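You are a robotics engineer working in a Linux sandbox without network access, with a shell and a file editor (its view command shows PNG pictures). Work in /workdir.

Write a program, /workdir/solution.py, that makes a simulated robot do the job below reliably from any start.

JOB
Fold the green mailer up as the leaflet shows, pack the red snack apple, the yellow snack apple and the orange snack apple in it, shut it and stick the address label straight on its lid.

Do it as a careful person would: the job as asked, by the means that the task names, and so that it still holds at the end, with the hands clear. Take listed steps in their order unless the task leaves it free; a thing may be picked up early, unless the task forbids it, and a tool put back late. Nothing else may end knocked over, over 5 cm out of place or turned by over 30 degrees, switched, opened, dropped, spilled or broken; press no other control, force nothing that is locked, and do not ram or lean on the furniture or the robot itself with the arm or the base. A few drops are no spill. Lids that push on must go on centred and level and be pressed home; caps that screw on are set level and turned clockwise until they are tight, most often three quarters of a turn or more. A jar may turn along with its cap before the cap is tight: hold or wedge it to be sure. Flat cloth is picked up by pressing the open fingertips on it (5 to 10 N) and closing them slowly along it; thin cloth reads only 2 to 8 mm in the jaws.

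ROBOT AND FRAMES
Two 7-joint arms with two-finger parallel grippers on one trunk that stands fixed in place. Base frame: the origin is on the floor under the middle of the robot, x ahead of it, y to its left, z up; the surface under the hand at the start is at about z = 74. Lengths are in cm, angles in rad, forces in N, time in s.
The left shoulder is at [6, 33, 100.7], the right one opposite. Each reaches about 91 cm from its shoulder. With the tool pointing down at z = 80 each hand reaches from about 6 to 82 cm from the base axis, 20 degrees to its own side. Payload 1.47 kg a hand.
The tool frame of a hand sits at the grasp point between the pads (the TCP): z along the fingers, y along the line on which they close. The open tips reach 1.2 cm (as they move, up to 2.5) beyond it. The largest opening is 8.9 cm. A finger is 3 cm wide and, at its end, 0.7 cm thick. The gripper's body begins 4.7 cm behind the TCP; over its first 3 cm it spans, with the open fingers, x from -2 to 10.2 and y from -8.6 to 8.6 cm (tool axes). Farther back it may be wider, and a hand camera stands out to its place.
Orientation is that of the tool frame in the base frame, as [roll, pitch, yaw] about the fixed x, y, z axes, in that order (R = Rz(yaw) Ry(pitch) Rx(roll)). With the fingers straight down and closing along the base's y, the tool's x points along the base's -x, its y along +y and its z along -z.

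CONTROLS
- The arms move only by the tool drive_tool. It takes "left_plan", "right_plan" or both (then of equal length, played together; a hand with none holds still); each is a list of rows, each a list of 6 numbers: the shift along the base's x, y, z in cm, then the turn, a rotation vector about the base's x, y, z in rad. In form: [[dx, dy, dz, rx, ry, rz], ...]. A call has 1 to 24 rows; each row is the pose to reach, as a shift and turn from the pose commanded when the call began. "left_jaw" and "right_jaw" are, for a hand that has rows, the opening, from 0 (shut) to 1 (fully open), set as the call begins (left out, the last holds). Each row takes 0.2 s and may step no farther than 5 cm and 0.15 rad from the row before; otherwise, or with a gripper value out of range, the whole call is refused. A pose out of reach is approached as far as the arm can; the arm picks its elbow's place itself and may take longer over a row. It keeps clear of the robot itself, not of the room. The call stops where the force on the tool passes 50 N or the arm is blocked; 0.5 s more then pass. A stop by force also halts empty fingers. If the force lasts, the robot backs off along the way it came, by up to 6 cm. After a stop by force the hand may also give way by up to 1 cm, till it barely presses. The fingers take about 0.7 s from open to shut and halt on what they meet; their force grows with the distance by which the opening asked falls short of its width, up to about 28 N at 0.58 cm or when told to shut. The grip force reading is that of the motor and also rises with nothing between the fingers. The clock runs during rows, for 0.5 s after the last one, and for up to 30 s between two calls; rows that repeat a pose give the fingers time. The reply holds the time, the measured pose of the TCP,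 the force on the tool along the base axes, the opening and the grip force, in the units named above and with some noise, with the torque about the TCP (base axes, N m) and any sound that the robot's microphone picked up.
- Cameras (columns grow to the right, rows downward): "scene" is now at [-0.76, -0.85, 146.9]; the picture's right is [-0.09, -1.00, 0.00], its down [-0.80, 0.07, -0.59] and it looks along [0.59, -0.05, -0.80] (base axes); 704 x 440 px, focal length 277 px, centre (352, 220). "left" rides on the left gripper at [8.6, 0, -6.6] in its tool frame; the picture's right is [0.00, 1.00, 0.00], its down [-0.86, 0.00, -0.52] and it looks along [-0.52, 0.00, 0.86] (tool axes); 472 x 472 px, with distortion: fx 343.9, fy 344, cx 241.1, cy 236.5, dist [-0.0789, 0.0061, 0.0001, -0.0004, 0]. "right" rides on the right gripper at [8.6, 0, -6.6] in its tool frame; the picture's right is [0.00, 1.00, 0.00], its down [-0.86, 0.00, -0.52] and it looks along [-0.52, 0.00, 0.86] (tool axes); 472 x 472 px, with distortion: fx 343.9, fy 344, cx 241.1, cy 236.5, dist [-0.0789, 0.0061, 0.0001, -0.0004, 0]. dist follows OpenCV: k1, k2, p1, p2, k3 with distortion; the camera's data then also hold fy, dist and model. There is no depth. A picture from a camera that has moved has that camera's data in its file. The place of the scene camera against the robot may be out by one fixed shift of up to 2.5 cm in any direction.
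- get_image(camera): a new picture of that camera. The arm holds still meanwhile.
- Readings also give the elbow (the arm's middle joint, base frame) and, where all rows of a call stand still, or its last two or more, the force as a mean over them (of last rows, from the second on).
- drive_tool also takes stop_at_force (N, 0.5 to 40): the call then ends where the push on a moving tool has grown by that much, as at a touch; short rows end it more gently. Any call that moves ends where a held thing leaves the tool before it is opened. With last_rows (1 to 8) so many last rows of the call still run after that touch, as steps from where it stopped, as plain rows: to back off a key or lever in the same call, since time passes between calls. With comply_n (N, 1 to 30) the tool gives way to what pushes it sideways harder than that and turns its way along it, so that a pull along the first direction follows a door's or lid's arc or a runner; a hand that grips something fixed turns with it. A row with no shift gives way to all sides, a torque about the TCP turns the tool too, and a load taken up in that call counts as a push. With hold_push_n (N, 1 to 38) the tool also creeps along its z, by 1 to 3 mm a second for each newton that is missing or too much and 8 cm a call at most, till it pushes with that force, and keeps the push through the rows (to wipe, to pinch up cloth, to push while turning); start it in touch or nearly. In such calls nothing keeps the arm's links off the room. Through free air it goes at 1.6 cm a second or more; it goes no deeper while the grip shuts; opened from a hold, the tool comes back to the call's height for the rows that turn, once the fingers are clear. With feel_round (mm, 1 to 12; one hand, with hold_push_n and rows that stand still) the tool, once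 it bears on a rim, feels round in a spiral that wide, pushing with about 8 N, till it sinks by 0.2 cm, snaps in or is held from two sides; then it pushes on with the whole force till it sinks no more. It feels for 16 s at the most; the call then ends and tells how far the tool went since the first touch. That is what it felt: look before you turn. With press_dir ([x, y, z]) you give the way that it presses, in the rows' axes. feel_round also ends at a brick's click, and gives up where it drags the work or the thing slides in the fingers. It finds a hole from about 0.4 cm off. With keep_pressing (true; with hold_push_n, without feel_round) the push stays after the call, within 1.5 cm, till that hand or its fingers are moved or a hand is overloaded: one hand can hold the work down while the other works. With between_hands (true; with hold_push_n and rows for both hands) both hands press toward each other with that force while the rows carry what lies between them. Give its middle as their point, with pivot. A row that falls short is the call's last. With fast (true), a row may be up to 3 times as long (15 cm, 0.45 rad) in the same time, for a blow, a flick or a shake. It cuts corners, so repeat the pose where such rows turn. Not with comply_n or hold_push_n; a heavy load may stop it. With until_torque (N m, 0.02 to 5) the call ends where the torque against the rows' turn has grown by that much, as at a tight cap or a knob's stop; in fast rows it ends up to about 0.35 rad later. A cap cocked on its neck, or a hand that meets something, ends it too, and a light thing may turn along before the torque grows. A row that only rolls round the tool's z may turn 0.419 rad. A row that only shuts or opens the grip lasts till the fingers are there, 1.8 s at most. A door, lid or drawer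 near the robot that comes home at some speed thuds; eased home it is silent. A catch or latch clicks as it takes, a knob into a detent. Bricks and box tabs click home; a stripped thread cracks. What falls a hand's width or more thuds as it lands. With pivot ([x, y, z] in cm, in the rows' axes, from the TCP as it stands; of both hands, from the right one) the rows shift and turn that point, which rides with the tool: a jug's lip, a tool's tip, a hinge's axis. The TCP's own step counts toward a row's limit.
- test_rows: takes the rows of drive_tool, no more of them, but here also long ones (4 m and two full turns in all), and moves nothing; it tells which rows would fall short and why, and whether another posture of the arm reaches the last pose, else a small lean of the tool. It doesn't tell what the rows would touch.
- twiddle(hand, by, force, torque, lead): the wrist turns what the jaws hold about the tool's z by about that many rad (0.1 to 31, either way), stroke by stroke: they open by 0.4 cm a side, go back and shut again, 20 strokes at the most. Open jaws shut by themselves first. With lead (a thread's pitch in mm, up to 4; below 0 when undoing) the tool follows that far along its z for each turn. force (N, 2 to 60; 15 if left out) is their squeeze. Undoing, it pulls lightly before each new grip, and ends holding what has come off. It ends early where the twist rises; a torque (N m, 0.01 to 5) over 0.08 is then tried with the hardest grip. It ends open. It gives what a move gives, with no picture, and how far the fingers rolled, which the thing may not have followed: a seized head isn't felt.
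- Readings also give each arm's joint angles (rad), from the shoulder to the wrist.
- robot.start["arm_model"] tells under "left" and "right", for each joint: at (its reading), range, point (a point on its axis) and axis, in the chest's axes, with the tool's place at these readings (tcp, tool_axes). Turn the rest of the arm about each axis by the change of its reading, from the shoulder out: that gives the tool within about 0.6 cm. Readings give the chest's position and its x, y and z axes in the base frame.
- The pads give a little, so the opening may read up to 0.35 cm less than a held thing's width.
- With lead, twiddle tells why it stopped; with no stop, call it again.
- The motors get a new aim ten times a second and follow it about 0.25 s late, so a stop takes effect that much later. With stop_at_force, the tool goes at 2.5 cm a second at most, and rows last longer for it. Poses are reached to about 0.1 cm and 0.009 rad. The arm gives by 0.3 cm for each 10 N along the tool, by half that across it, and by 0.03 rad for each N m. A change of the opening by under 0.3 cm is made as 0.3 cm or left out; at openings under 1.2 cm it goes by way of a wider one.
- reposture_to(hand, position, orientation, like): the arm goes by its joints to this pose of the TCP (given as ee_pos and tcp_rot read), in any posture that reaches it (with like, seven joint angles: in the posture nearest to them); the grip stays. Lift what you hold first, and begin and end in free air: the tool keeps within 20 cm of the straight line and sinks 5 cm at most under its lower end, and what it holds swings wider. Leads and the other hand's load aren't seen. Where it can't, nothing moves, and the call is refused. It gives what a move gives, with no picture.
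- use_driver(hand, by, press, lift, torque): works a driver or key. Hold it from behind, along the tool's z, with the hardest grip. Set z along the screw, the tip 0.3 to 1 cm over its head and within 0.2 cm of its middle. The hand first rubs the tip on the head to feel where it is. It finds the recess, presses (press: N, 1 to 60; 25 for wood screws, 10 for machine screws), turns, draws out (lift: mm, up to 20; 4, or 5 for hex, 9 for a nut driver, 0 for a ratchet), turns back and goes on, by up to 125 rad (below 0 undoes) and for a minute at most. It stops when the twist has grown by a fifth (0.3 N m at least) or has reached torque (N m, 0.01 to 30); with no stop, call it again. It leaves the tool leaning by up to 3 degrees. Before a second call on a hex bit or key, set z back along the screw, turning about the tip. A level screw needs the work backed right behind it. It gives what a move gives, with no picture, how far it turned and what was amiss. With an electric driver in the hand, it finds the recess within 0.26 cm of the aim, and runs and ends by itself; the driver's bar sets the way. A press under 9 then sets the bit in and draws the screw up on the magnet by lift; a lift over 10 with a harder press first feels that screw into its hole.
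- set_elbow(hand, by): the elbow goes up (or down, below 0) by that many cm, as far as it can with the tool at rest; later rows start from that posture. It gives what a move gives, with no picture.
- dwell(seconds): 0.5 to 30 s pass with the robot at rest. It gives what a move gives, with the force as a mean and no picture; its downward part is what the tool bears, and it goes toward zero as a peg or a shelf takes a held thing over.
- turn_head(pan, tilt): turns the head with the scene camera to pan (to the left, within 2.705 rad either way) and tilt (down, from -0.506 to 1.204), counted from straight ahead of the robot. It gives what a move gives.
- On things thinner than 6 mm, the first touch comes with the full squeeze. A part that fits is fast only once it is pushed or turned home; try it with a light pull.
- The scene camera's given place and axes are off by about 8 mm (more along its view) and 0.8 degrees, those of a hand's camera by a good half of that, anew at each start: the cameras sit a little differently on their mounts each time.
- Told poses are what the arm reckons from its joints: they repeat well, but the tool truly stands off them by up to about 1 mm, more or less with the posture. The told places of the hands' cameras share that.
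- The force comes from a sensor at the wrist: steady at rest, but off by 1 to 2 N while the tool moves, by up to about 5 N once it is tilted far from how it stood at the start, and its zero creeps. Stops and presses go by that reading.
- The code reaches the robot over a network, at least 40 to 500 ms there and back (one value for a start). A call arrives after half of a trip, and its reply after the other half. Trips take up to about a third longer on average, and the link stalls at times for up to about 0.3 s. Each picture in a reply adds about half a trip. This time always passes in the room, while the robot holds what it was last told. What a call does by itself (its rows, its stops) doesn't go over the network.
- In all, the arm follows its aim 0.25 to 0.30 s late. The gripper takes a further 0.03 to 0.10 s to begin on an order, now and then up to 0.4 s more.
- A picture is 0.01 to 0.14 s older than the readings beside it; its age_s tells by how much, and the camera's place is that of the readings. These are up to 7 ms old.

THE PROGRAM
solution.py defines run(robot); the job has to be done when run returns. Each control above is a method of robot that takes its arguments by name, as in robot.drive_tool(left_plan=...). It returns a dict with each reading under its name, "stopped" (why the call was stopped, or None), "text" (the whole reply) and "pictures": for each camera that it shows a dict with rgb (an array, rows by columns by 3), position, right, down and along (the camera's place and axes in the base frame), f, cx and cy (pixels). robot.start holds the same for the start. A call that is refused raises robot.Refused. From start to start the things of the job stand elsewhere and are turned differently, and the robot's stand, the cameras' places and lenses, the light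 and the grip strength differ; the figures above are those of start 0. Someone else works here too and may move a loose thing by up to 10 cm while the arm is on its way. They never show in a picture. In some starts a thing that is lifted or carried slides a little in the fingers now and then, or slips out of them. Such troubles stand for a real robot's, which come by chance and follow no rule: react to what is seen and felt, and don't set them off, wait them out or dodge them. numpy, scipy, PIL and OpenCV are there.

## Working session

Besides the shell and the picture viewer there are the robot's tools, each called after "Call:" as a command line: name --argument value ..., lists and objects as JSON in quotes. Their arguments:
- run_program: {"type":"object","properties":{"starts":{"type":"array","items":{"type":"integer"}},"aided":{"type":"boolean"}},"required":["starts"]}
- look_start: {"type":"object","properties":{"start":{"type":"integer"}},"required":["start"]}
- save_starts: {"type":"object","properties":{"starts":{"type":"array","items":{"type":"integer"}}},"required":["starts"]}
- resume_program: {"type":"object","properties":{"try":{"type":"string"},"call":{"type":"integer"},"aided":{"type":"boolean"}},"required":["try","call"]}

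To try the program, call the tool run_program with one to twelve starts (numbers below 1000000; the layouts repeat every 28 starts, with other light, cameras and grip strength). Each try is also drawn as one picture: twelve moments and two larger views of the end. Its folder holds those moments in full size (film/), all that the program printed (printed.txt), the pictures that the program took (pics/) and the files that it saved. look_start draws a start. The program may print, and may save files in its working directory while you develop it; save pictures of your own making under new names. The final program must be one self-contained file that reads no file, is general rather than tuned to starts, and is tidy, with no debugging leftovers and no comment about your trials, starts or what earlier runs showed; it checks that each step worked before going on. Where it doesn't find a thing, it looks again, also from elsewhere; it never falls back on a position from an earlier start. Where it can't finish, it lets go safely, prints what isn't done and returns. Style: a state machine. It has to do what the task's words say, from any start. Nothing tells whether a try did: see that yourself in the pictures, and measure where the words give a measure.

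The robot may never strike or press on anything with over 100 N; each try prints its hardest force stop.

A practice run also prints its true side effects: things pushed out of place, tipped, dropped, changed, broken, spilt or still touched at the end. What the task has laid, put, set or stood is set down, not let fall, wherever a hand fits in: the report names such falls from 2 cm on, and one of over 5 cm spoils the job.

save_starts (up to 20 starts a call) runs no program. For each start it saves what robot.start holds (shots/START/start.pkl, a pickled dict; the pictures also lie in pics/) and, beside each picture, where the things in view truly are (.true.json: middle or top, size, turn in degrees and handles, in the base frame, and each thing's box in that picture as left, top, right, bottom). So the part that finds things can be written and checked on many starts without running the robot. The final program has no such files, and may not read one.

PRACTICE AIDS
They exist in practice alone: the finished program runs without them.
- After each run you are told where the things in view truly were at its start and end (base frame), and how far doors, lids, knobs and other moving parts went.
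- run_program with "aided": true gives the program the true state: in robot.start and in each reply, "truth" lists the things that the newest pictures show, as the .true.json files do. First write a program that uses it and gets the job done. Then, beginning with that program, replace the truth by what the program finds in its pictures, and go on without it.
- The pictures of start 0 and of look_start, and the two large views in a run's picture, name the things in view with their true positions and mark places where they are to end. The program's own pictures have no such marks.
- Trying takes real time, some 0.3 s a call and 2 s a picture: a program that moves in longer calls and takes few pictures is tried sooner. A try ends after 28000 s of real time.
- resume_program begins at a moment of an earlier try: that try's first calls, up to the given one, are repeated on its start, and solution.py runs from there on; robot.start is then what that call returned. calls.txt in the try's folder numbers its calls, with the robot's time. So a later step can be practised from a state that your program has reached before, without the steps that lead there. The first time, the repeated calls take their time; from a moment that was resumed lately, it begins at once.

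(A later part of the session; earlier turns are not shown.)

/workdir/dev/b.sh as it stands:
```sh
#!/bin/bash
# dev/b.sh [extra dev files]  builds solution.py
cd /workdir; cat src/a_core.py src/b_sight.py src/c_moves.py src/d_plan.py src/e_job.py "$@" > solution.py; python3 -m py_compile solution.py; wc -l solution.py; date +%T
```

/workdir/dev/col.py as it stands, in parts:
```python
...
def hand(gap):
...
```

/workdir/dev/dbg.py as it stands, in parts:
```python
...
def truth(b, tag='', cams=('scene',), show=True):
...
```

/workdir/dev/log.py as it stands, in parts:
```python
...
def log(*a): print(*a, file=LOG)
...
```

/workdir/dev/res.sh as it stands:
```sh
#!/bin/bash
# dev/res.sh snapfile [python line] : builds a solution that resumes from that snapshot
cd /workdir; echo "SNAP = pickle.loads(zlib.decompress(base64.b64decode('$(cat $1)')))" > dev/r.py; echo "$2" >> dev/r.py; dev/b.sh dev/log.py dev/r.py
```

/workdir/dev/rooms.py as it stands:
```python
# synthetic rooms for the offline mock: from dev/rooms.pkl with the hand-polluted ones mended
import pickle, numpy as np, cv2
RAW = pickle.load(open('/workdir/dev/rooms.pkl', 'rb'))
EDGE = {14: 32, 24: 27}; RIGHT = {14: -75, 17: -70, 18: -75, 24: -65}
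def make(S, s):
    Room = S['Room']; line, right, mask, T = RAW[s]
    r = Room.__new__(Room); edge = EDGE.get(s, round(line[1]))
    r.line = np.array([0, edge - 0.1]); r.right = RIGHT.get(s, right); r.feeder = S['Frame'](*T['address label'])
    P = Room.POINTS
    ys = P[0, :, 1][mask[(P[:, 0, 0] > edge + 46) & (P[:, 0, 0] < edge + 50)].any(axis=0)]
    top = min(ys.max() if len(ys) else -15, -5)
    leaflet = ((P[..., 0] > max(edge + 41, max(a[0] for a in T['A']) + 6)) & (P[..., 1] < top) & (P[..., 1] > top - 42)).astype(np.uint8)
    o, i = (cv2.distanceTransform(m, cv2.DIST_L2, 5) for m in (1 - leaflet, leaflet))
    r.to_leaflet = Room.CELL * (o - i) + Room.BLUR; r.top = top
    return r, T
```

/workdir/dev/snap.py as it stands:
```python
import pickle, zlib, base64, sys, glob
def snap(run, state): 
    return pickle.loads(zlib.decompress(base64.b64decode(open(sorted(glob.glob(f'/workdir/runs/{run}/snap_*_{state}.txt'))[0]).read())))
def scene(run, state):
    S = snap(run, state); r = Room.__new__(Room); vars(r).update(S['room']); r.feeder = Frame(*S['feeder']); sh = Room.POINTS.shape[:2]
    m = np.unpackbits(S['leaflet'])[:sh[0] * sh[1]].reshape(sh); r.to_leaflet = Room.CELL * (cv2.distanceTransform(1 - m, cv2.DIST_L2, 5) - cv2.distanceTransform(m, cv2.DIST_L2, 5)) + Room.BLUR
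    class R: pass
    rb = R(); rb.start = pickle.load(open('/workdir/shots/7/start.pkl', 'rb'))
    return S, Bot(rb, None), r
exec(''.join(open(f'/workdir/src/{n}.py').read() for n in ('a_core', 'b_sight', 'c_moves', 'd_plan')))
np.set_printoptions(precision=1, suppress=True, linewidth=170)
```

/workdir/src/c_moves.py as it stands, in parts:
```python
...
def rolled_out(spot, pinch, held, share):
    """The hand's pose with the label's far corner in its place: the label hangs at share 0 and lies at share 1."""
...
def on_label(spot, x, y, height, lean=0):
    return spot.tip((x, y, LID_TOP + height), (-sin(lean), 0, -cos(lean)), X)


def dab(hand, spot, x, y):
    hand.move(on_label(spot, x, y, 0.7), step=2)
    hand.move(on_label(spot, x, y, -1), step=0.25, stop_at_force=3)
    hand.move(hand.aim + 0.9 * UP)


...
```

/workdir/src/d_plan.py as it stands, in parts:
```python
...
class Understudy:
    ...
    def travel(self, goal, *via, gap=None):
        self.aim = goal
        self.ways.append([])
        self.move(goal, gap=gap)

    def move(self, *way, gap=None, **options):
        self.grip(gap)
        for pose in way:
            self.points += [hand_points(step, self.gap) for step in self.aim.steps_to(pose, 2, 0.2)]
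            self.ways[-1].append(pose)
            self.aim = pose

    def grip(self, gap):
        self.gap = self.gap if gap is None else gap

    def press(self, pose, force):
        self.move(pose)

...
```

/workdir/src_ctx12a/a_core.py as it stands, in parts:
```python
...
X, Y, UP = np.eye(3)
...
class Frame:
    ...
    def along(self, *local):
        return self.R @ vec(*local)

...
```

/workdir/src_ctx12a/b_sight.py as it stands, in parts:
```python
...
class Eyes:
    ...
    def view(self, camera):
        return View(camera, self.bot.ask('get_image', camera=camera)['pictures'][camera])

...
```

```bash
cd /workdir; for r in runs/053_start{28,29,31,38,40,42,51,55} runs/051_start{32,33,39,41,44,45}; do echo -n "$(basename $r) "; grep 'stick/lay_label L' $r/log.txt | sed -n 2p | cut -c1-150; done; grep -n "LABEL" runs/053_start28/log.txt runs/053_start38/log.txt | cut -c1-220; python3 - <<'EOF'
exec(open('/workdir/dev/snap.py').read())
for r in ('053_start28','053_start29','053_start38','053_start40','053_start42','053_start55','051_start41'):
    print(r, snap(r,'stick')['pinch'])
EOF
```

```text
053_start28   508 873s stick/lay_label L [-0.91 -3.6   9.11] F[1 0 0] g0.05 J[-0.2  0.4  0.9  2.4  2.3  0.5 -0.9] E[ 21  33 127]
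053_start29   550 1027s stick/lay_label L [-0.56 -3.54  9.11] F[0 1 0] g0.03 J[-0.1  0.3  0.5  2.4  1.8  0.8 -0.6] E[ 19  32 128]
053_start31   522 1172s stick/lay_label L [-0.7  -3.91  9.31] F[ 0 -1 -1] g0.03 J[-0.1  0.3  0.8  2.4  2.4  0.5 -0.9] E[ 19  31 127]
053_start38   532 920s stick/lay_label L [-0.67 -3.4   8.98] F[-1 -1  0] g0.04 J[-0.1  0.3  0.8  2.4  2.3  0.6 -0.9] E[ 20  31 127]
053_start40   526 1130s stick/lay_label L [-0.71 -3.47  8.89] F[ 0 -1  0] g0.05 J[-0.3  0.5  1.   2.3  2.3  0.5 -1. ] E[ 22  34 126]
053_start42   503 926s stick/lay_label L [-0.79 -3.71  9.14] F[0 0 0] g0.03 J[-0.1  0.6  0.9  2.1  2.2  0.5  2.2] E[ 26  30 122]
053_start51   539 952s stick/lay_label L [-0.47 -3.72  9.15] F[-2  0  1] g0.04 J[-0.1  0.2  0.5  2.5  2.   0.8 -0.7] E[ 18  31 128]
053_start55   501 934s stick/lay_label L [-0.84 -3.45  8.85] F[ 1  1 -1] g0.03 J[-0.2  0.4  0.8  2.4  2.2  0.6 -0.9] E[ 21  32 126]
051_start32   503 908s stick/lay_label L [-0.72 -3.52  9.04] F[0 0 0] g0.03 J[-0.1  0.3  0.7  2.4  2.3  0.6 -0.9] E[ 19  31 127]
051_start33   556 1056s stick/lay_label L [-0.65 -3.45  8.91] F[ 0  0 -1] g0.05 J[-0.2  0.4  0.8  2.4  2.3  0.5 -0.9] E[ 20  32 127]
051_start39   480 930s stick/lay_label L [-0.62 -3.56  9.  ] F[0 1 1] g0.04 J[-0.1  0.4  0.8  2.4  2.3  0.6 -0.9] E[ 20  31 127]
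051_start41   490 894s stick/lay_label L [-0.71 -3.75  9.15] F[ 0  1 -1] g0.03 J[ 0.1  0.3  0.6  2.4  2.3  0.6 -0.8] E[ 18  29 128]
051_start44   486 949s stick/lay_label L [-0.68 -3.58  9.07] F[0 0 0] g0.03 J[-0.4  0.2  0.5  2.5  1.6  1.   2.5] E[ 17  35 128]
051_start45   476 869s stick/lay_label L [-0.64 -3.52  9.08] F[0 0 0] g0.03 J[-0.1  0.3  0.7  2.4  2.3  0.6 -0.9] E[ 19  30 127]
runs/053_start28/log.txt:559:LABEL 485 59 {'x': 57.5, 'y': 27.68, 'yaw': -112.52} truth (57.5, 27.6, 81.5, -112.0, 0) (48.3, -8.0, 74.1, -102.0, 0)
runs/053_start28/log.txt:563:LABEL 488 52 {'x': 57.36, 'y': 27.13, 'yaw': -113.01} truth (57.5, 27.6, 81.5, -112.0, 0) (48.3, -8.0, 74.1, -102.0, 0)
runs/053_start28/log.txt:582:LABEL 504 70 {'x': 0.1, 'y': 0.03, 'yaw': 0.38, 'droop': -22.54, 'sag': -10.76, 'curl': -2.99} truth (47.2, -8.9, 87.0, -103.0, 33) (48.3, -8.0, 74.1, -102.0, 0)
runs/053_start28/log.txt:645:LABEL 562 80 {'x': 47.55, 'y': -9.04, 'yaw': -97.84} truth (47.5, -9.2, 81.0, -98.0, 2) (48.3, -7.8, 74.1, -102.0, 0)
runs/053_start38/log.txt:586:LABEL 508 75 {'x': 48.19, 'y': 32.73, 'yaw': -81.41} truth (48.1, 32.6, 81.5, -81.0, 0) (48.1, -7.9, 74.1, -101.0, 0)
runs/053_start38/log.txt:590:LABEL 511 40 {'x': 48.52, 'y': 32.7, 'yaw': -80.85} truth (48.1, 32.6, 81.5, -81.0, 0) (48.1, -7.9, 74.1, -101.0, 0)
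runs/053_start38/log.txt:610:LABEL 528 75 {'x': -0.03, 'y': -0.2, 'yaw': -0.01, 'droop': -21.32, 'sag': -10.73, 'curl': -2.9} truth (46.9, -8.8, 87.2, -102.0, 34) (48.1, -7.9, 74.1, -101.0, 0)
runs/053_start38/log.txt:674:LABEL 587 79 {'x': 47.65, 'y': -9.46, 'yaw': -99.21} truth (47.7, -9.4, 81.0, -99.0, 2) (48.1, -7.8, 74.1, -101.0, 0)
053_start28 (55, -1)
053_start29 (55, -1)
053_start38 (55, -1)
053_start40 (55, -1)
053_start42 (65, 1)
053_start55 (55, -1)
051_start41 (55, -1)
```

```bash
cd /workdir; sed -n 60,130p dev/log.py; ls runs/053_start28 | grep stick
```

```text
    def label_fit(state, spreads, views, *a):
        out, n = fit0(state, spreads, views, *a)
        if len(views) > 1:
            log('LABEL', dev.n, n, {k: round(float(out[k]), 2) for k in spreads}, 'truth', dev.truth.get('L'), dev.truth.get('M'))
            labels.append(dict(call=dev.n, before={**state, 'root': vars(state.get('root', ORIGIN))}, after={k: out[k] for k in spreads}, spreads=spreads, args=a, pics=dev.pics[-len(views):])); pickle.dump(labels, open('labels.pkl', 'wb'))
        return out, n
    labels = []; LABEL.fit = label_fit
    def wrap(name, f):
        def wrapped():
            log(f'== {name} call {dev.n} t={dev.t:.0f} apples {[a.round(1).tolist() for a in job.apples]}')
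            if job.plan:
                fr = lambda b: (b.x, b.y, b.yaw)
                snap = dict(state=name, call=dev.n, model=dev.start['arm_model'], eyes=dict(job.eyes.state), 
                            room={**{k: v for k, v in vars(job.room).items() if k not in ('feeder', 'to_leaflet')}}, leaflet=np.packbits(job.room.to_leaflet < Room.BLUR), feeder=fr(job.room.feeder),
                            holder=job.holder and job.holder.name, hold_at=job.hold_at and (fr(job.hold_at[0]), *job.hold_at[1:]), apples=job.apples, packed=job.packed, labelled=job.labelled, pinch=job.pinch and tuple(job.pinch),
                            aims={a.name: (a.aim.p, a.aim.R) for a in job.bot.arms})
                open(f'snap_{dev.n:03d}_{name.replace(" ", "_")}.txt', 'w').write(base64.b64encode(zlib.compress(pickle.dumps(snap, 4))).decode())
            if name in STOP_AT: return 'done'
            if name in JOLTS:
                log('JOLT', name); JOLTS.pop(name)(job); log('JOLTED')
            try: nxt = f()
            except (Trouble, dev.Refused) as e: log('TROUBLE', name, e); raise
            if name == 'survey': log('PLAN edge', job.room.line, 'right', job.room.right, 'feeder', vars(job.room.feeder)['origin'], job.room.feeder.yaw, dev.truth.get('L'), sorted(dev.truth.get('A', [])), {k: (job.plan.hands[k].name[0], round(b.x), b.y, b.yaw) for k, b in job.plan.stations.items()})
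            return nxt
        return wrapped
    job.states = {k: wrap(k, f) for k, f in job.states.items()}
STOP_AT = ()
JOLTS = {}
SETUP = None
DEV_TRIES = None
def run(robot):
    dev = Dev(robot); job = dev.job = Job(dev); instrument(job, dev)
    if DEV_TRIES: job.TRIES = DEV_TRIES
    if SETUP: SETUP(job, dev)
    if SNAP:
        S = SNAP; job.eyes.state = {**job.eyes.state, **S['eyes']}
        r = job.room = Room.__new__(Room); vars(r).update(S['room']); r.feeder = Frame(*S['feeder']); sh = Room.POINTS.shape[:2]
        m = np.unpackbits(S['leaflet'])[:sh[0] * sh[1]].reshape(sh); r.to_leaflet = Room.CELL * (cv2.distanceTransform(1 - m, cv2.DIST_L2, 5) - cv2.distanceTransform(m, cv2.DIST_L2, 5)) + Room.BLUR
        job.plan = Plan(job.bot, r); job.holder = S['holder'] and getattr(job, S['holder']); job.hold_at = S['hold_at'] and (Frame(*S['hold_at'][0]), *S['hold_at'][1:])
        job.apples, job.packed, job.pinch = S['apples'], S['packed'], S['pinch'] and Pinch(*S['pinch'])
        job.labelled = S.get('labelled', False)
        for a in job.bot.arms: a.aim = Pose(*S['aims'][a.name]); a.jaw = a.gap if a.gap > 1.2 else 0
    try: job.run(*([SNAP['state']] if SNAP else []))
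    except Exception: log(traceback.format_exc()); raise
    finally:
        for c in ('scene',): job.eyes.view(c)
        log('END', dev.n, dev.t)
snap_493_stick.txt
```

```bash
cd /workdir; cat > /tmp/x.py <<'EOF'
def SETUP(job, dev):
    def peek(tag):
        dev.truth = {}; job.eyes.view('scene'); job.eyes.view('left'); log('PEEK', tag, dev.truth.get('L'), dev.truth.get('M'))
    def lay(hand, helper, spot, pinch, held):
        way = [rolled_out(spot, pinch, held, share) for share in np.linspace(0, 1, 9)]
        peek('hover')
        hand.move(way[0] + 2.5 * UP, *3 * [way[0] + 1.2 * UP], step=1); peek('low')
        for i in range(0, 9, 2):
            hand.move(*way[max(0, i - 1):i + 1], step=0.4, turn=0.04); peek(f'way{i}')
        helper.travel(on_label(spot, 3.3, 3.3, 5), gap=0)
        for x, y in ((3.3, 3.3), (0.3, 3.3), (3.3, 0.3)):
            dab(helper, spot, x, y)
        peek('dabbed')
        helper.move(on_label(spot, 1.9, 1.2, 1.2, 8))
        helper.press(on_label(spot, 1.9, 1.2, 0.2, 8), 7)
        hand.grip(1.6)
        hand.move(hand.aim + spot.along(-2, -2.5, 1.2), step=0.8)
        hand.move(hand.aim + spot.along(-10, -3, 12))
        helper.move(helper.aim + 3 * UP, helper.aim + spot.along(6, 0, 9)); peek('off')
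    globals()['lay_label'] = lay
STOP_AT = ('smooth',)
EOF
dev/res.sh runs/053_start28/snap_493_stick.txt "$(cat /tmp/x.py)"
```

```text
2495 solution.py
20:53:08
```

Call:
resume_program --try "053_start28" --call 493 --aided true

```text
start 28: the program ran to its end; ended at 943 s after 164 calls; force stops 0; side effects: none; picture: runs/059_start28/film.png
truly, at the start (base frame, cm): green mailer middle [45.1, -10.2, 74.1], turned -107.0 degrees; snack apple middle [42.8, -41.4, 76.5], turned -7.0 degrees; green mailer inside top [45.4, -10.4, 74.3], turned -107.0 degrees; snack apple middle [51.9, -41.7, 76.6], turned 180.0 degrees; snack apple middle [63.5, -30.9, 76.6], turned 178.0 degrees; address label middle [57.5, 27.6, 81.5], turned -112.0 degrees; green mailer right inner wall middle [38.7, -30.6, 74.1], turned to 0.0 degrees (shut 90.0, open 0.0); green mailer right wall top middle [39.8, -27.0, 74.1], turned to 0.0 degrees (shut 90.0, open 0.0); green mailer right back ear middle [50.1, -25.0, 74.1], turned to 0.0 degrees (shut 90.0, open 0.0); green mailer right outer wall middle [40.9, -23.4, 74.1], turned to -0.0 degrees (shut 90.0, open 0.0); green mailer left outer wall middle [49.2, 2.9, 74.1], turned to -0.0 degrees (shut 90.0, open 0.0); green mailer left front ear middle [40.0, 4.6, 74.1], turned to -0.0 degrees (shut 90.0, open 0.0); green mailer left wall top middle [50.3, 6.5, 74.1], turned to 0.0 degrees (shut 90.0, open 0.0); green mailer right lid wing middle [59.3, -27.0, 74.1], turned to 0.0 degrees (shut 90.0, open 0.0); green mailer left back ear middle [57.6, -0.9, 74.1], turned to 0.0 degrees (shut 90.0, open 0.0); green mailer left inner wall middle [51.4, 10.1, 74.1], turned to 0.0 degrees (shut 90.0, open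 0.0)
truly, at the end (base frame, cm): address label middle [48.0, -9.8, 81.0], turned -101.0 degrees; green mailer right wall top middle [46.2, -17.8, 81.1], turned to 84.3 degrees (shut 90.0, open 0.0); green mailer right lid wing middle [46.5, -16.8, 78.3], turned to 95.0 degrees (shut 90.0, open 0.0); green mailer right inner wall middle [46.2, -17.4, 77.7], turned to 95.1 degrees (shut 90.0, open 0.0); green mailer right outer wall middle [46.1, -18.1, 77.6], turned to 89.6 degrees (shut 90.0, open 0.0); green mailer lid middle [48.3, -8.0, 80.8], turned to 91.4 degrees (shut 90.0, open 0.0); green mailer back wall middle [53.9, -9.2, 77.6], turned to 90.9 degrees (shut 90.0, open 0.0); green mailer tuck flap middle [42.7, -6.8, 77.5], turned to 88.2 degrees (shut 90.0, open 0.0); green mailer front wall middle [42.4, -6.8, 77.6], turned to 89.4 degrees (shut 90.0, open 0.0); green mailer left wall top middle [50.3, 1.8, 81.1], turned to 86.7 degrees (shut 90.0, open 0.0); green mailer left lid wing middle [50.2, 0.9, 78.2], turned to 92.2 degrees (shut 90.0, open 0.0); green mailer left outer wall middle [50.4, 2.2, 77.6], turned to 89.6 degrees (shut 90.0, open 0.0); green mailer left inner wall middle [50.2, 1.5, 77.7], turned to 92.7 degrees (shut 90.0, open 0.0); label feeder middle [60.5, 26.3, 77.7], turned -112.0 degrees
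truly, parts that move: green mailer right inner wall turns from 90 (shut) to 0 (open) degrees: 0 at the start, 0 to 109.1 on the way, 95.1 at the end; green mailer right wall top turns from 90 (shut) to 0 (open) degrees: 0 at the start, 0 to 99.6 on the way, 84.3 at the end; green mailer right back ear turns from 90 (shut) to 0 (open) degrees: 0 at the start, 0 to 172 on the way, 89.5 at the end; green mailer right outer wall turns from 90 (shut) to 0 (open) degrees: -0 at the start, -0 to 90.4 on the way, 89.6 at the end; green mailer left outer wall turns from 90 (shut) to 0 (open) degrees: -0 at the start, -0 to 90.4 on the way, 89.6 at the end; green mailer left front ear turns from 90 (shut) to 0 (open) degrees: -0 at the start, -78.8 to 172 on the way, 89.5 at the end; green mailer left wall top turns from 90 (shut) to 0 (open) degrees: 0 at the start, 0 to 99.4 on the way, 86.7 at the end; green mailer right lid wing turns from 90 (shut) to 0 (open) degrees: 0 at the start, -3.3 to 172 on the way, 95 at the end
The mailer is folded, packed, shut and labelled.
```

```bash
cd /workdir; grep -v ' pic ' runs/059_start28/log.txt | grep -v dab | cut -c1-170 | head -50
```

```text
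PEEK hover (54.6, 25.6, 92.8, -119.0, 47) (48.3, -8.0, 74.1, -102.0, 0)
PEEK low (54.6, 25.6, 92.8, -119.0, 47) (48.3, -8.0, 74.1, -102.0, 0)
PEEK way0 (54.6, 25.6, 92.8, -119.0, 47) (48.3, -8.0, 74.1, -102.0, 0)
PEEK way2 (54.6, 25.6, 92.8, -119.0, 47) (48.3, -8.0, 74.1, -102.0, 0)
PEEK way4 (54.6, 25.6, 92.8, -119.0, 47) (48.3, -8.0, 74.1, -102.0, 0)
PEEK way6 (54.6, 25.6, 92.8, -119.0, 47) (48.3, -8.0, 74.1, -102.0, 0)
PEEK way8 (54.6, 25.6, 92.8, -119.0, 47) (48.3, -8.0, 74.1, -102.0, 0)
PEEK off (54.6, 25.6, 92.8, -119.0, 47) (48.3, -8.0, 74.1, -102.0, 0)
PEEK hover (54.6, 25.6, 92.8, -119.0, 47) (48.3, -8.0, 74.1, -102.0, 0)
PEEK low (54.6, 25.6, 92.8, -119.0, 47) (48.3, -8.0, 74.1, -102.0, 0)
PEEK way0 (54.6, 25.6, 92.8, -119.0, 47) (48.3, -8.0, 74.1, -102.0, 0)
PEEK way2 (54.6, 25.6, 92.8, -119.0, 47) (48.3, -8.0, 74.1, -102.0, 0)
PEEK way4 (54.6, 25.6, 92.8, -119.0, 47) (48.3, -8.0, 74.1, -102.0, 0)
PEEK way6 (54.6, 25.6, 92.8, -119.0, 47) (48.3, -8.0, 74.1, -102.0, 0)
PEEK way8 (54.6, 25.6, 92.8, -119.0, 47) (48.3, -8.0, 74.1, -102.0, 0)
PEEK off (54.6, 25.6, 92.8, -119.0, 47) (48.3, -8.0, 74.1, -102.0, 0)
PEEK hover (54.6, 25.6, 92.8, -119.0, 47) (48.3, -8.0, 74.1, -102.0, 0)
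PEEK low (54.6, 25.6, 92.8, -119.0, 47) (48.3, -8.0, 74.1, -102.0, 0)
PEEK way0 (54.6, 25.6, 92.8, -119.0, 47) (48.3, -8.0, 74.1, -102.0, 0)
PEEK way2 (54.6, 25.6, 92.8, -119.0, 47) (48.3, -8.0, 74.1, -102.0, 0)
PEEK way4 (54.6, 25.6, 92.8, -119.0, 47) (48.3, -8.0, 74.1, -102.0, 0)
PEEK way6 (54.6, 25.6, 92.8, -119.0, 47) (48.3, -8.0, 74.1, -102.0, 0)
PEEK way8 (54.6, 25.6, 92.8, -119.0, 47) (48.3, -8.0, 74.1, -102.0, 0)
PEEK off (54.6, 25.6, 92.8, -119.0, 47) (48.3, -8.0, 74.1, -102.0, 0)
PEEK hover (54.6, 25.6, 92.8, -119.0, 47) (48.3, -8.0, 74.1, -102.0, 0)
PEEK low (54.6, 25.6, 92.8, -119.0, 47) (48.3, -8.0, 74.1, -102.0, 0)
PEEK way0 (54.6, 25.6, 92.8, -119.0, 47) (48.3, -8.0, 74.1, -102.0, 0)
PEEK way2 (54.6, 25.6, 92.8, -119.0, 47) (48.3, -8.0, 74.1, -102.0, 0)
PEEK way4 (54.6, 25.6, 92.8, -119.0, 47) (48.3, -8.0, 74.1, -102.0, 0)
PEEK way6 (54.6, 25.6, 92.8, -119.0, 47) (48.3, -8.0, 74.1, -102.0, 0)
PEEK way8 (54.6, 25.6, 92.8, -119.0, 47) (48.3, -8.0, 74.1, -102.0, 0)
PEEK off (54.6, 25.6, 92.8, -119.0, 47) (48.3, -8.0, 74.1, -102.0, 0)
PEEK hover (54.6, 25.6, 92.8, -119.0, 47) (48.3, -8.0, 74.1, -102.0, 0)
PEEK low (54.6, 25.6, 92.8, -119.0, 47) (48.3, -8.0, 74.1, -102.0, 0)
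PEEK way0 (54.6, 25.6, 92.8, -119.0, 47) (48.3, -8.0, 74.1, -102.0, 0)
PEEK way2 (54.6, 25.6, 92.8, -119.0, 47) (48.3, -8.0, 74.1, -102.0, 0)
PEEK way4 (54.6, 25.6, 92.8, -119.0, 47) (48.3, -8.0, 74.1, -102.0, 0)
PEEK way6 (54.6, 25.6, 92.8, -119.0, 47) (48.3, -8.0, 74.1, -102.0, 0)
PEEK way8 (54.6, 25.6, 92.8, -119.0, 47) (48.3, -8.0, 74.1, -102.0, 0)
PEEK off (54.6, 25.6, 92.8, -119.0, 47) (48.3, -8.0, 74.1, -102.0, 0)
PEEK hover (54.6, 25.6, 92.8, -119.0, 47) (48.3, -8.0, 74.1, -102.0, 0)
PEEK low (54.6, 25.6, 92.8, -119.0, 47) (48.3, -8.0, 74.1, -102.0, 0)
PEEK way0 (54.6, 25.6, 92.8, -119.0, 47) (48.3, -8.0, 74.1, -102.0, 0)
PEEK way2 (54.6, 25.6, 92.8, -119.0, 47) (48.3, -8.0, 74.1, -102.0, 0)
PEEK way4 (54.6, 25.6, 92.8, -119.0, 47) (48.3, -8.0, 74.1, -102.0, 0)
PEEK way6 (54.6, 25.6, 92.8, -119.0, 47) (48.3, -8.0, 74.1, -102.0, 0)
PEEK way8 (54.6, 25.6, 92.8, -119.0, 47) (48.3, -8.0, 74.1, -102.0, 0)
PEEK off (54.6, 25.6, 92.8, -119.0, 47) (48.3, -8.0, 74.1, -102.0, 0)
== stick call 601 t=0 apples []
  602 899s lookout/travel/travel R [17.88 -2.96 16.96] F[0 1 0] g0.0 J[ 1.  -0.4 -0.7  2.4 -0.3  1.   2.3] E[  4 -42 129]
```

```bash
cd /workdir; grep -v ' pic ' runs/059_start28/log.txt | grep -v dab | cut -c1-170 | sed -n '49,100p'
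```

```text
== stick call 601 t=0 apples []
  602 899s lookout/travel/travel R [17.88 -2.96 16.96] F[0 1 0] g0.0 J[ 1.  -0.4 -0.7  2.4 -0.3  1.   2.3] E[  4 -42 129]
SEE 604 (48.19,-7.88,-101.7) err [0.1  0.13 0.1 ] -0.3 tilt 0 mm 0.127 stray 0.000 cpu 0.1 | front=92/89 back=90/91 lid=91/91 tuck=88/88 Router=90/90 Rtop=85/84 Rinner=95
  605 902s hover_label/travel/travel L [-1.37 -4.53 21.19] F[1 0 0] g0.05 J[-0.2 -0.   0.8  2.6  2.5  1.  -1.1] E[  9  30 130]
  606 903s dwell
  607 904s stick/hover_label L [-1.2  -4.44 15.09] F[1 0 0] g0.05 J[-0.3  0.3  0.9  2.6  2.5  1.  -1.4] E[ 18  33 128]
  610 907s hanging_label/travel/travel R [ 3.11  6.17 26.72] F[0 0 0] g0.0 J[ 1.2  0.2 -0.8  1.7  0.1  1.3  0.7] E[ 13 -26 129]
  612 910s hanging_label/travel/travel R [ 7.95  0.3  26.79] F[0 0 0] g0.0 J[ 1.2 -0.2 -0.7  2.  -0.1  1.3  2.2] E[  9 -35 130]
LABEL 613 74 {'x': 0.06, 'y': -0.01, 'yaw': 0.1, 'droop': -20.97, 'sag': -11.03, 'curl': -2.98} truth (47.2, -9.1, 87.1, -103.0, 34) (48.3, -8.0, 74.1, -102.0, 0)
SEE 615 (48.20,-7.86,-102.0)  mm 1.156 stray 0.000 cpu 0.1 | front=92/89 back=90/91 lid=91/91 tuck=88/88 Router=90/90 Rtop=85/84 Rinner=95/95 RfrontE=92 RbackE=95 Rwing=9
PEEK hover (47.2, -9.1, 87.1, -103.0, 34) None
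  618 912s stick/lay L [-0.26 -2.82 13.25] F[1 0 0] g0.05 J[-0.3  0.4  0.8  2.5  2.5  1.  -1.5] E[ 22  33 126]
PEEK low (48.7, -10.3, 85.2, -103.0, 33) None
  621 914s stick/lay L [-0.24 -2.86 12.1 ] F[1 0 0] g0.05 J[-0.2  0.5  0.8  2.5  2.5  1.  -1.5] E[ 23  33 125]
PEEK way0 (48.7, -10.4, 84.2, -102.0, 32) None
  624 915s stick/lay L [-0.59 -3.19 11.46] F[1 0 0] g0.05 J[-0.3  0.4  0.8  2.5  2.4  0.9 -1.3] E[ 22  33 126]
PEEK way2 (48.5, -10.1, 83.6, -102.0, 27) None
  627 917s stick/lay L [-0.77 -3.55 10.69] F[1 0 0] g0.05 J[-0.3  0.4  0.8  2.4  2.4  0.8 -1.2] E[ 21  33 126]
PEEK way4 (48.1, -10.0, 83.1, -102.0, 20) None
  630 919s stick/lay L [-0.8  -3.63  9.95] F[1 0 0] g0.05 J[-0.3  0.4  0.9  2.4  2.3  0.7 -1.1] E[ 21  33 126]
PEEK way6 (48.1, -10.0, 82.8, -102.0, 13) None
  633 921s stick/lay L [-0.65 -3.59  9.1 ] F[1 0 0] g0.05 J[-0.2  0.4  0.9  2.4  2.3  0.5 -0.9] E[ 21  33 126]
PEEK way8 (48.1, -10.1, 82.4, -101.0, 3) None
  636 922s lay/travel/travel R [ 5.11  3.52 12.21] F[0 0 0] g0.0 J[ 1.2  0.2 -0.8  2.1  0.2  0.9  2.1] E[ 13 -26 129]
  648 934s stick/lay R [3.71 1.3  8.37] F[1 0 0] g0.0 J[ 1.1  0.2 -0.7  2.3  0.4  0.7  1.9] E[ 13 -26 129]
  649 935s stick/lay/press R [3.7  1.38 7.97] F[0 1 0] g0.0 J[ 1.1  0.2 -0.7  2.3  0.4  0.7  1.9] E[ 13 -26 129]
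  650 936s stick/lay/press R [3.75 1.41 7.45] F[ 1 -1  4] g0.0 J[ 1.1  0.2 -0.7  2.3  0.4  0.7  1.9] E[ 14 -26 128]
  651 937s stick/lay/grip L [-0.64 -3.57  9.11] F[1 0 0] g1.6 J[-0.2  0.4  0.9  2.4  2.3  0.5 -0.9] E[ 21  33 127]
  652 939s stick/lay L [-2.62 -6.02 10.22] F[1 0 0] g1.6 J[-0.3  0.2  0.9  2.5  2.3  0.6 -0.8] E[ 17  32 128]
  653 941s stick/lay L [-12.63  -9.12  22.23] F[ 1  0 -1] g1.6 J[-0.4 -0.5  0.7  2.7  1.7  1.1 -0.1] E[ -3  25 128]
  654 942s stick/lay R [ 9.74  1.41 16.18] F[0 0 0] g0.0 J[ 1.1 -0.1 -0.8  2.3  0.   0.9  2.1] E[  9 -35 130]
PEEK off (48.0, -9.8, 81.0, -101.0, 2) None
== smooth call 656 t=942 apples []
END 657 942.5
```

```bash
cd /workdir; (python3 dev/mock2.py 18 19 7 > /tmp/m0.txt 2>&1 & python3 dev/mock2.py 14 15 9 > /tmp/m1.txt 2>&1; wait); cat /tmp/m0.txt /tmp/m1.txt | cut -c1-250; echo 'DEV_TRIES = None' > dev/r.py; dev/b.sh dev/log.py dev/r.py; rm -rf src_ctx12a; cp -r src src_ctx12a
```

```text
== 18: sim 1019s calls 415 pics 153 parks 3 cpu 41s 
     back wallr(40,-22) front walll(40,-22) Rears(42,-24) Lears(39,-28) Lflap(54,-24,-110) Llatch(48,-16) Rflap(51,-10,-100) Rlatch(51,-10,-100) pack(48,-10) close(48,-12,-100)
     stick/lay_label/dab: hands 3.69
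     stick/lay_label: hands 3.60
     stick/lay_label: l room 0.54
== 19: sim 936s calls 385 pics 141 parks 2 cpu 44s 
     back wallr(45,0) front walll(45,0) Rears(48,0) Lears(48,-10) Lflap(48,-10) Llatch(48,-10) Rflap(48,0) Rlatch(48,0) pack(48,0) close(48,-8,-100)
     stick/lay_label/dab: hands 3.69
     stick/lay_label: hands 3.60
== 7: sim 936s calls 384 pics 141 parks 2 cpu 44s 
     back wallr(40,0) front walll(40,0) Rears(48,0) Lears(48,-10) Lflap(48,-10) Llatch(48,-10) Rflap(48,0) Rlatch(48,0) pack(48,0) close(48,-8,-100)
     stick/lay_label/dab: hands 3.69
     stick/lay_label: hands 3.60
== 14: sim 932s calls 375 pics 140 parks 1 cpu 32s 
     back wallr(40,-6) front walll(40,-6) Rears(48,-12) Lears(48,-16) Lflap(42,-18) Llatch(48,-10) Rflap(48,0) Rlatch(48,0) pack(48,0) close(45,-18,-100)
     stick/lay_label/dab: hands 3.86
     stick/lay_label: hands 3.71
== 15: sim 930s calls 383 pics 141 parks 2 cpu 33s 
     back wallr(50,0) front walll(50,0) Rears(49,0) Lears(49,0) Lflap(49,0) Llatch(49,0) Rflap(49,0) Rlatch(49,0) pack(49,0) close(49,-6,-100)
     stick/lay_label/dab: hands 3.69
     stick/lay_label: hands 3.60
== 9: sim 957s calls 394 pics 142 parks 3 cpu 33s 
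     back wallr(50,0) front walll(50,0) Rears(49,0) Lears(49,0) Lflap(49,0) Llatch(49,0) Rflap(49,0) Rlatch(49,0) pack(49,0) close(49,-6,-100)
     stick/lay_label/dab: hands 3.69
     stick/lay_label: hands 3.60
2474 solution.py
21:31:25
```

Call:
run_program --starts '[63,58,62,64,65,80,75,71,57,79,102,70]' --aided true

```text
start 63: the program ran to its end; ended at 1071 s after 560 calls; force stops 0; side effects: none; picture: runs/060_start63/film.png
truly, at the start (base frame, cm): green mailer middle [48.4, 3.6, 74.1], turned -105.0 degrees; snack apple middle [48.2, -34.5, 76.5], turned -3.0 degrees; green mailer inside top [48.8, 3.5, 74.3], turned -105.0 degrees; snack apple middle [62.7, -37.9, 76.6], turned -105.0 degrees; snack apple middle [61.9, -20.2, 76.6], turned -143.0 degrees; address label middle [60.8, 35.2, 81.5], turned -94.0 degrees; green mailer right inner wall middle [42.8, -17.0, 74.1], turned to 0.0 degrees (shut 90.0, open 0.0); green mailer right wall top middle [43.8, -13.4, 74.1], turned to 0.0 degrees (shut 90.0, open 0.0); green mailer right back ear middle [54.0, -11.0, 74.1], turned to 0.0 degrees (shut 90.0, open 0.0); green mailer right outer wall middle [44.8, -9.7, 74.1], turned to -0.0 degrees (shut 90.0, open 0.0); green mailer right lid wing middle [63.2, -12.7, 74.1], turned to 0.0 degrees (shut 90.0, open 0.0); green mailer right front ear middle [36.2, -6.2, 74.1], turned to -0.0 degrees (shut 90.0, open 0.0); green mailer front wall middle [39.4, 6.0, 74.1], turned to 0.0 degrees (shut 90.0, open 0.0); green mailer left front ear middle [42.8, 18.2, 74.1], turned to -0.0 degrees (shut 90.0, open 0.0); green mailer left outer wall middle [52.0, 16.9, 74.1], turned to -0.0 degrees (shut 90.0, open 0.0); green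 mailer back wall middle [57.4, 1.1, 74.1], turned to -0.0 degrees (shut 90.0, open 0.0)
truly, at the end (base frame, cm): address label middle [48.0, -9.8, 81.0], turned -101.0 degrees; green mailer right wall top middle [46.6, -17.8, 81.1], turned to 89.2 degrees (shut 90.0, open 0.0); green mailer right front ear middle [43.4, -17.2, 77.5], turned to 89.5 degrees (shut 90.0, open 0.0); green mailer right outer wall middle [46.6, -18.1, 77.6], turned to 89.6 degrees (shut 90.0, open 0.0); green mailer right lid wing middle [46.9, -16.9, 78.2], turned to 91.3 degrees (shut 90.0, open 0.0); green mailer right inner wall middle [46.7, -17.4, 77.7], turned to 90.2 degrees (shut 90.0, open 0.0)
truly, parts that move: green mailer right inner wall turns from 90 (shut) to 0 (open) degrees: 0 at the start, 0 to 109.6 on the way, 90.2 at the end; green mailer right wall top turns from 90 (shut) to 0 (open) degrees: 0 at the start, 0 to 99.6 on the way, 89.2 at the end; green mailer right back ear turns from 90 (shut) to 0 (open) degrees: 0 at the start, 0 to 172 on the way, 89.5 at the end; green mailer right outer wall turns from 90 (shut) to 0 (open) degrees: -0 at the start, -0 to 90.4 on the way, 89.6 at the end; green mailer right lid wing turns from 90 (shut) to 0 (open) degrees: 0 at the start, -3.4 to 172 on the way, 91.3 at the end; green mailer right front ear turns from 90 (shut) to 0 (open) degrees: -0 at the start, -78.6 to 172 on the way, 89.5 at the end; green mailer front wall turns from 90 (shut) to 0 (open) degrees: 0 at the start, -4.1 to 161.6 on the way, 89.4 at the end; green mailer left front ear turns from 90 (shut) to 0 (open) degrees: -0 at the start, -78.6 to 172 on the way, 89.5 at the end
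The mailer is folded, packed, shut and labelled.

start 58: the program ran to its end; ended at 1297 s after 645 calls; force stops 0; side effects: none; picture: runs/060_start58/film.png
truly, at the start (base frame, cm): green mailer middle [46.7, 5.4, 74.1], turned -102.0 degrees; snack apple middle [56.3, -20.4, 76.5], turned -96.0 degrees; green mailer inside top [47.1, 5.4, 74.3], turned -102.0 degrees; snack apple middle [39.7, -33.9, 76.6], turned 71.0 degrees; snack apple middle [66.0, -25.4, 76.6], turned 25.0 degrees; address label middle [55.3, 37.2, 81.5], turned -70.0 degrees; green mailer left front ear middle [40.3, 19.7, 74.1], turned to -0.0 degrees (shut 90.0, open 0.0); green mailer left outer wall middle [49.6, 18.9, 74.1], turned to -0.0 degrees (shut 90.0, open 0.0); green mailer front wall middle [37.6, 7.4, 74.1], turned to 0.0 degrees (shut 90.0, open 0.0); green mailer left wall top middle [50.3, 22.7, 74.1], turned to 0.0 degrees (shut 90.0, open 0.0); green mailer left inner wall middle [51.1, 26.3, 74.1], turned to 0.0 degrees (shut 90.0, open 0.0); green mailer left back ear middle [58.3, 15.9, 74.1], turned to 0.0 degrees (shut 90.0, open 0.0); green mailer back wall middle [55.9, 3.5, 74.1], turned to -0.0 degrees (shut 90.0, open 0.0); green mailer right inner wall middle [42.3, -15.4, 74.1], turned to 0.0 degrees (shut 90.0, open 0.0); green mailer right wall top middle [43.1, -11.8, 74.1], turned to 0.0 degrees (shut 90.0, open 0.0); green mailer right front ear middle [35.1, -5.0, 74.1], turned to -0.0 degrees (shut 90.0, open 0.0)
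truly, at the end (base frame, cm): green mailer middle [50.2, -7.0, 74.1], turned -106.0 degrees; snack apple middle [52.8, -3.0, 76.8], turned -66.0 degrees; snack apple middle [50.8, -11.1, 76.9], turned 119.0 degrees; snack apple middle [47.7, -6.0, 76.9], turned 63.0 degrees; address label middle [55.3, 37.2, 81.5], turned -70.0 degrees; green mailer right lid wing middle [51.3, -16.3, 86.9], turned to 103.6 degrees (shut 90.0, open 0.0); green mailer tuck flap middle [53.6, -8.0, 94.0], turned to 63.6 degrees (shut 90.0, open 0.0); green mailer right wall top middle [47.4, -16.7, 81.1], turned to 89.1 degrees (shut 90.0, open 0.0); label feeder middle [58.4, 38.4, 77.7], turned -70.0 degrees; green mailer right outer wall middle [47.3, -17.0, 77.6], turned to 89.6 degrees (shut 90.0, open 0.0); green mailer right inner wall middle [47.5, -16.3, 77.7], turned to 90.3 degrees (shut 90.0, open 0.0); green mailer lid middle [56.0, -8.7, 86.8], turned to -1.3 degrees (shut 90.0, open 0.0)
truly, parts that move: green mailer left front ear turns from 90 (shut) to 0 (open) degrees: -0 at the start, -78.8 to 172 on the way, 89.5 at the end; green mailer left outer wall turns from 90 (shut) to 0 (open) degrees: -0 at the start, -0.2 to 90.5 on the way, 89.6 at the end; green mailer front wall turns from 90 (shut) to 0 (open) degrees: 0 at the start, -4 to 161.7 on the way, 89.8 at the end; green mailer left wall top turns from 90 (shut) to 0 (open) degrees: 0 at the start, 0 to 99.3 on the way, 88.8 at the end; green mailer left inner wall turns from 90 (shut) to 0 (open) degrees: 0 at the start, 0 to 108.8 on the way, 90.6 at the end; green mailer left back ear turns from 90 (shut) to 0 (open) degrees: 0 at the start, 0 to 172 on the way, 89.5 at the end; green mailer back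 wall turns from 90 (shut) to 0 (open) degrees: -0 at the start, -0.8 to 121.4 on the way, 89.6 at the end; green mailer right inner wall turns from 90 (shut) to 0 (open) degrees: 0 at the start, 0 to 109.2 on the way, 90.3 at the end
left flap: the mailer does not look as expected
tuck: the tuck panel stands at 36 degrees
tuck: the tuck panel stands at 35 degrees
tuck: the tuck panel stands at 35 degrees
tuck: the tuck panel stands at 36 degrees
tuck: the tuck panel stands at 36 degrees
tuck: the tuck panel stands at 36 degrees
Not done: tuck, crease, shut, peel, stick, smooth

start 62: the program ran to its end; ended at 1055 s after 565 calls; force stops 0; side effects: none; picture: runs/060_start62/film.png
truly, at the start (base frame, cm): green mailer middle [50.9, -4.6, 74.1], turned -65.0 degrees; snack apple middle [34.2, -29.7, 76.5], turned -71.0 degrees; green mailer inside top [51.3, -4.5, 74.3], turned -65.0 degrees; snack apple middle [59.2, -39.6, 76.6], turned 93.0 degrees; snack apple middle [64.8, -28.2, 76.6], turned -144.0 degrees; address label middle [59.4, 23.1, 81.5], turned -61.0 degrees; green mailer left outer wall middle [45.1, 7.9, 74.1], turned to -0.0 degrees (shut 90.0, open 0.0); green mailer left wall top middle [43.5, 11.3, 74.1], turned to 0.0 degrees (shut 90.0, open 0.0); green mailer left front ear middle [37.3, 2.9, 74.1], turned to -0.0 degrees (shut 90.0, open 0.0); green mailer left back ear middle [54.0, 10.7, 74.1], turned to 0.0 degrees (shut 90.0, open 0.0); green mailer left inner wall middle [41.9, 14.7, 74.1], turned to 0.0 degrees (shut 90.0, open 0.0); green mailer front wall middle [42.5, -8.6, 74.1], turned to 0.0 degrees (shut 90.0, open 0.0); green mailer back wall middle [59.4, -0.7, 74.1], turned to -0.0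 degrees (shut 90.0, open 0.0); green mailer left lid wing middle [62.8, 13.9, 74.1], turned to 0.0 degrees (shut 90.0, open 0.0); green mailer lid middle [67.8, 3.2, 74.1], turned to -0.0 degrees (shut 90.0, open 0.0); green mailer right outer wall middle [56.8, -17.1, 74.1], turned to -0.0 degrees (shut 90.0, open 0.0)
truly, at the end (base frame, cm): address label middle [48.1, -9.2, 81.0], turned -104.0 degrees; green mailer right wall top middle [46.3, -17.1, 81.1], turned to 87.7 degrees (shut 90.0, open 0.0); green mailer right outer wall middle [46.2, -17.4, 77.6], turned to 89.6 degrees (shut 90.0, open 0.0); green mailer right lid wing middle [46.6, -16.2, 78.2], turned to 92.4 degrees (shut 90.0, open 0.0); green mailer right inner wall middle [46.4, -16.7, 77.7], turned to 91.7 degrees (shut 90.0, open 0.0)
truly, parts that move: green mailer left outer wall turns from 90 (shut) to 0 (open) degrees: -0 at the start, -0 to 90.4 on the way, 89.6 at the end; green mailer left wall top turns from 90 (shut) to 0 (open) degrees: 0 at the start, 0 to 99.4 on the way, 88.2 at the end; green mailer left front ear turns from 90 (shut) to 0 (open) degrees: -0 at the start, -78.1 to 172 on the way, 89.5 at the end; green mailer left back ear turns from 90 (shut) to 0 (open) degrees: 0 at the start, 0 to 172 on the way, 89.5 at the end; green mailer left inner wall turns from 90 (shut) to 0 (open) degrees: 0 at the start, 0 to 109.4 on the way, 91.2 at the end; green mailer front wall turns from 90 (shut) to 0 (open) degrees: 0 at the start, -4.2 to 161.5 on the way, 89.4 at the end; green mailer back wall turns from 90 (shut) to 0 (open) degrees: -0 at the start, -0.9 to 121.8 on the way, 90.8 at the end; green mailer left lid wing turns from 90 (shut) to 0 (open) degrees: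 0 at the start, -1.7 to 172 on the way, 93.2 at the end
The mailer is folded, packed, shut and labelled.

start 64: the program ran to its end; ended at 1148 s after 567 calls; force stops 0; side effects: none; picture: runs/060_start64/film.png
truly, at the start (base frame, cm): green mailer middle [50.8, 8.8, 74.1], turned -95.0 degrees; snack apple middle [42.3, -13.4, 76.6], turned -105.0 degrees; green mailer inside top [51.2, 8.8, 74.3], turned -95.0 degrees; snack apple middle [50.6, -23.7, 76.6], turned 142.0 degrees; snack apple middle [69.3, -23.0, 76.6], turned 130.0 degrees; address label middle [67.6, 39.3, 81.5], turned -124.0 degrees; green mailer left outer wall middle [52.0, 22.6, 74.1], turned to -0.0 degrees (shut 90.0, open 0.0); green mailer left wall top middle [52.4, 26.4, 74.1], turned to 0.0 degrees (shut 90.0, open 0.0); green mailer left front ear middle [42.7, 22.2, 74.1], turned to -0.0 degrees (shut 90.0, open 0.0); green mailer left inner wall middle [52.7, 30.1, 74.1], turned to 0.0 degrees (shut 90.0, open 0.0); green mailer left back ear middle [61.1, 20.6, 74.1], turned to 0.0 degrees (shut 90.0, open 0.0); green mailer right inner wall middle [49.0, -12.4, 74.1], turned to -0.0 degrees (shut 90.0, open 0.0); green mailer right wall top middle [49.3, -8.7, 74.1], turned to -0.0 degrees (shut 90.0, open 0.0); green mailer front wall middle [41.5, 9.6, 74.1], turned to 0.0 degrees (shut 90.0, open 0.0); green mailer right outer wall middle [49.6, -4.9, 74.1], turned to -0.0 degrees (shut 90.0, open 0.0); green mailer right front ear middle [40.5, -2.9, 74.1], turned to -0.0 degrees (shut 90.0, open 0.0)
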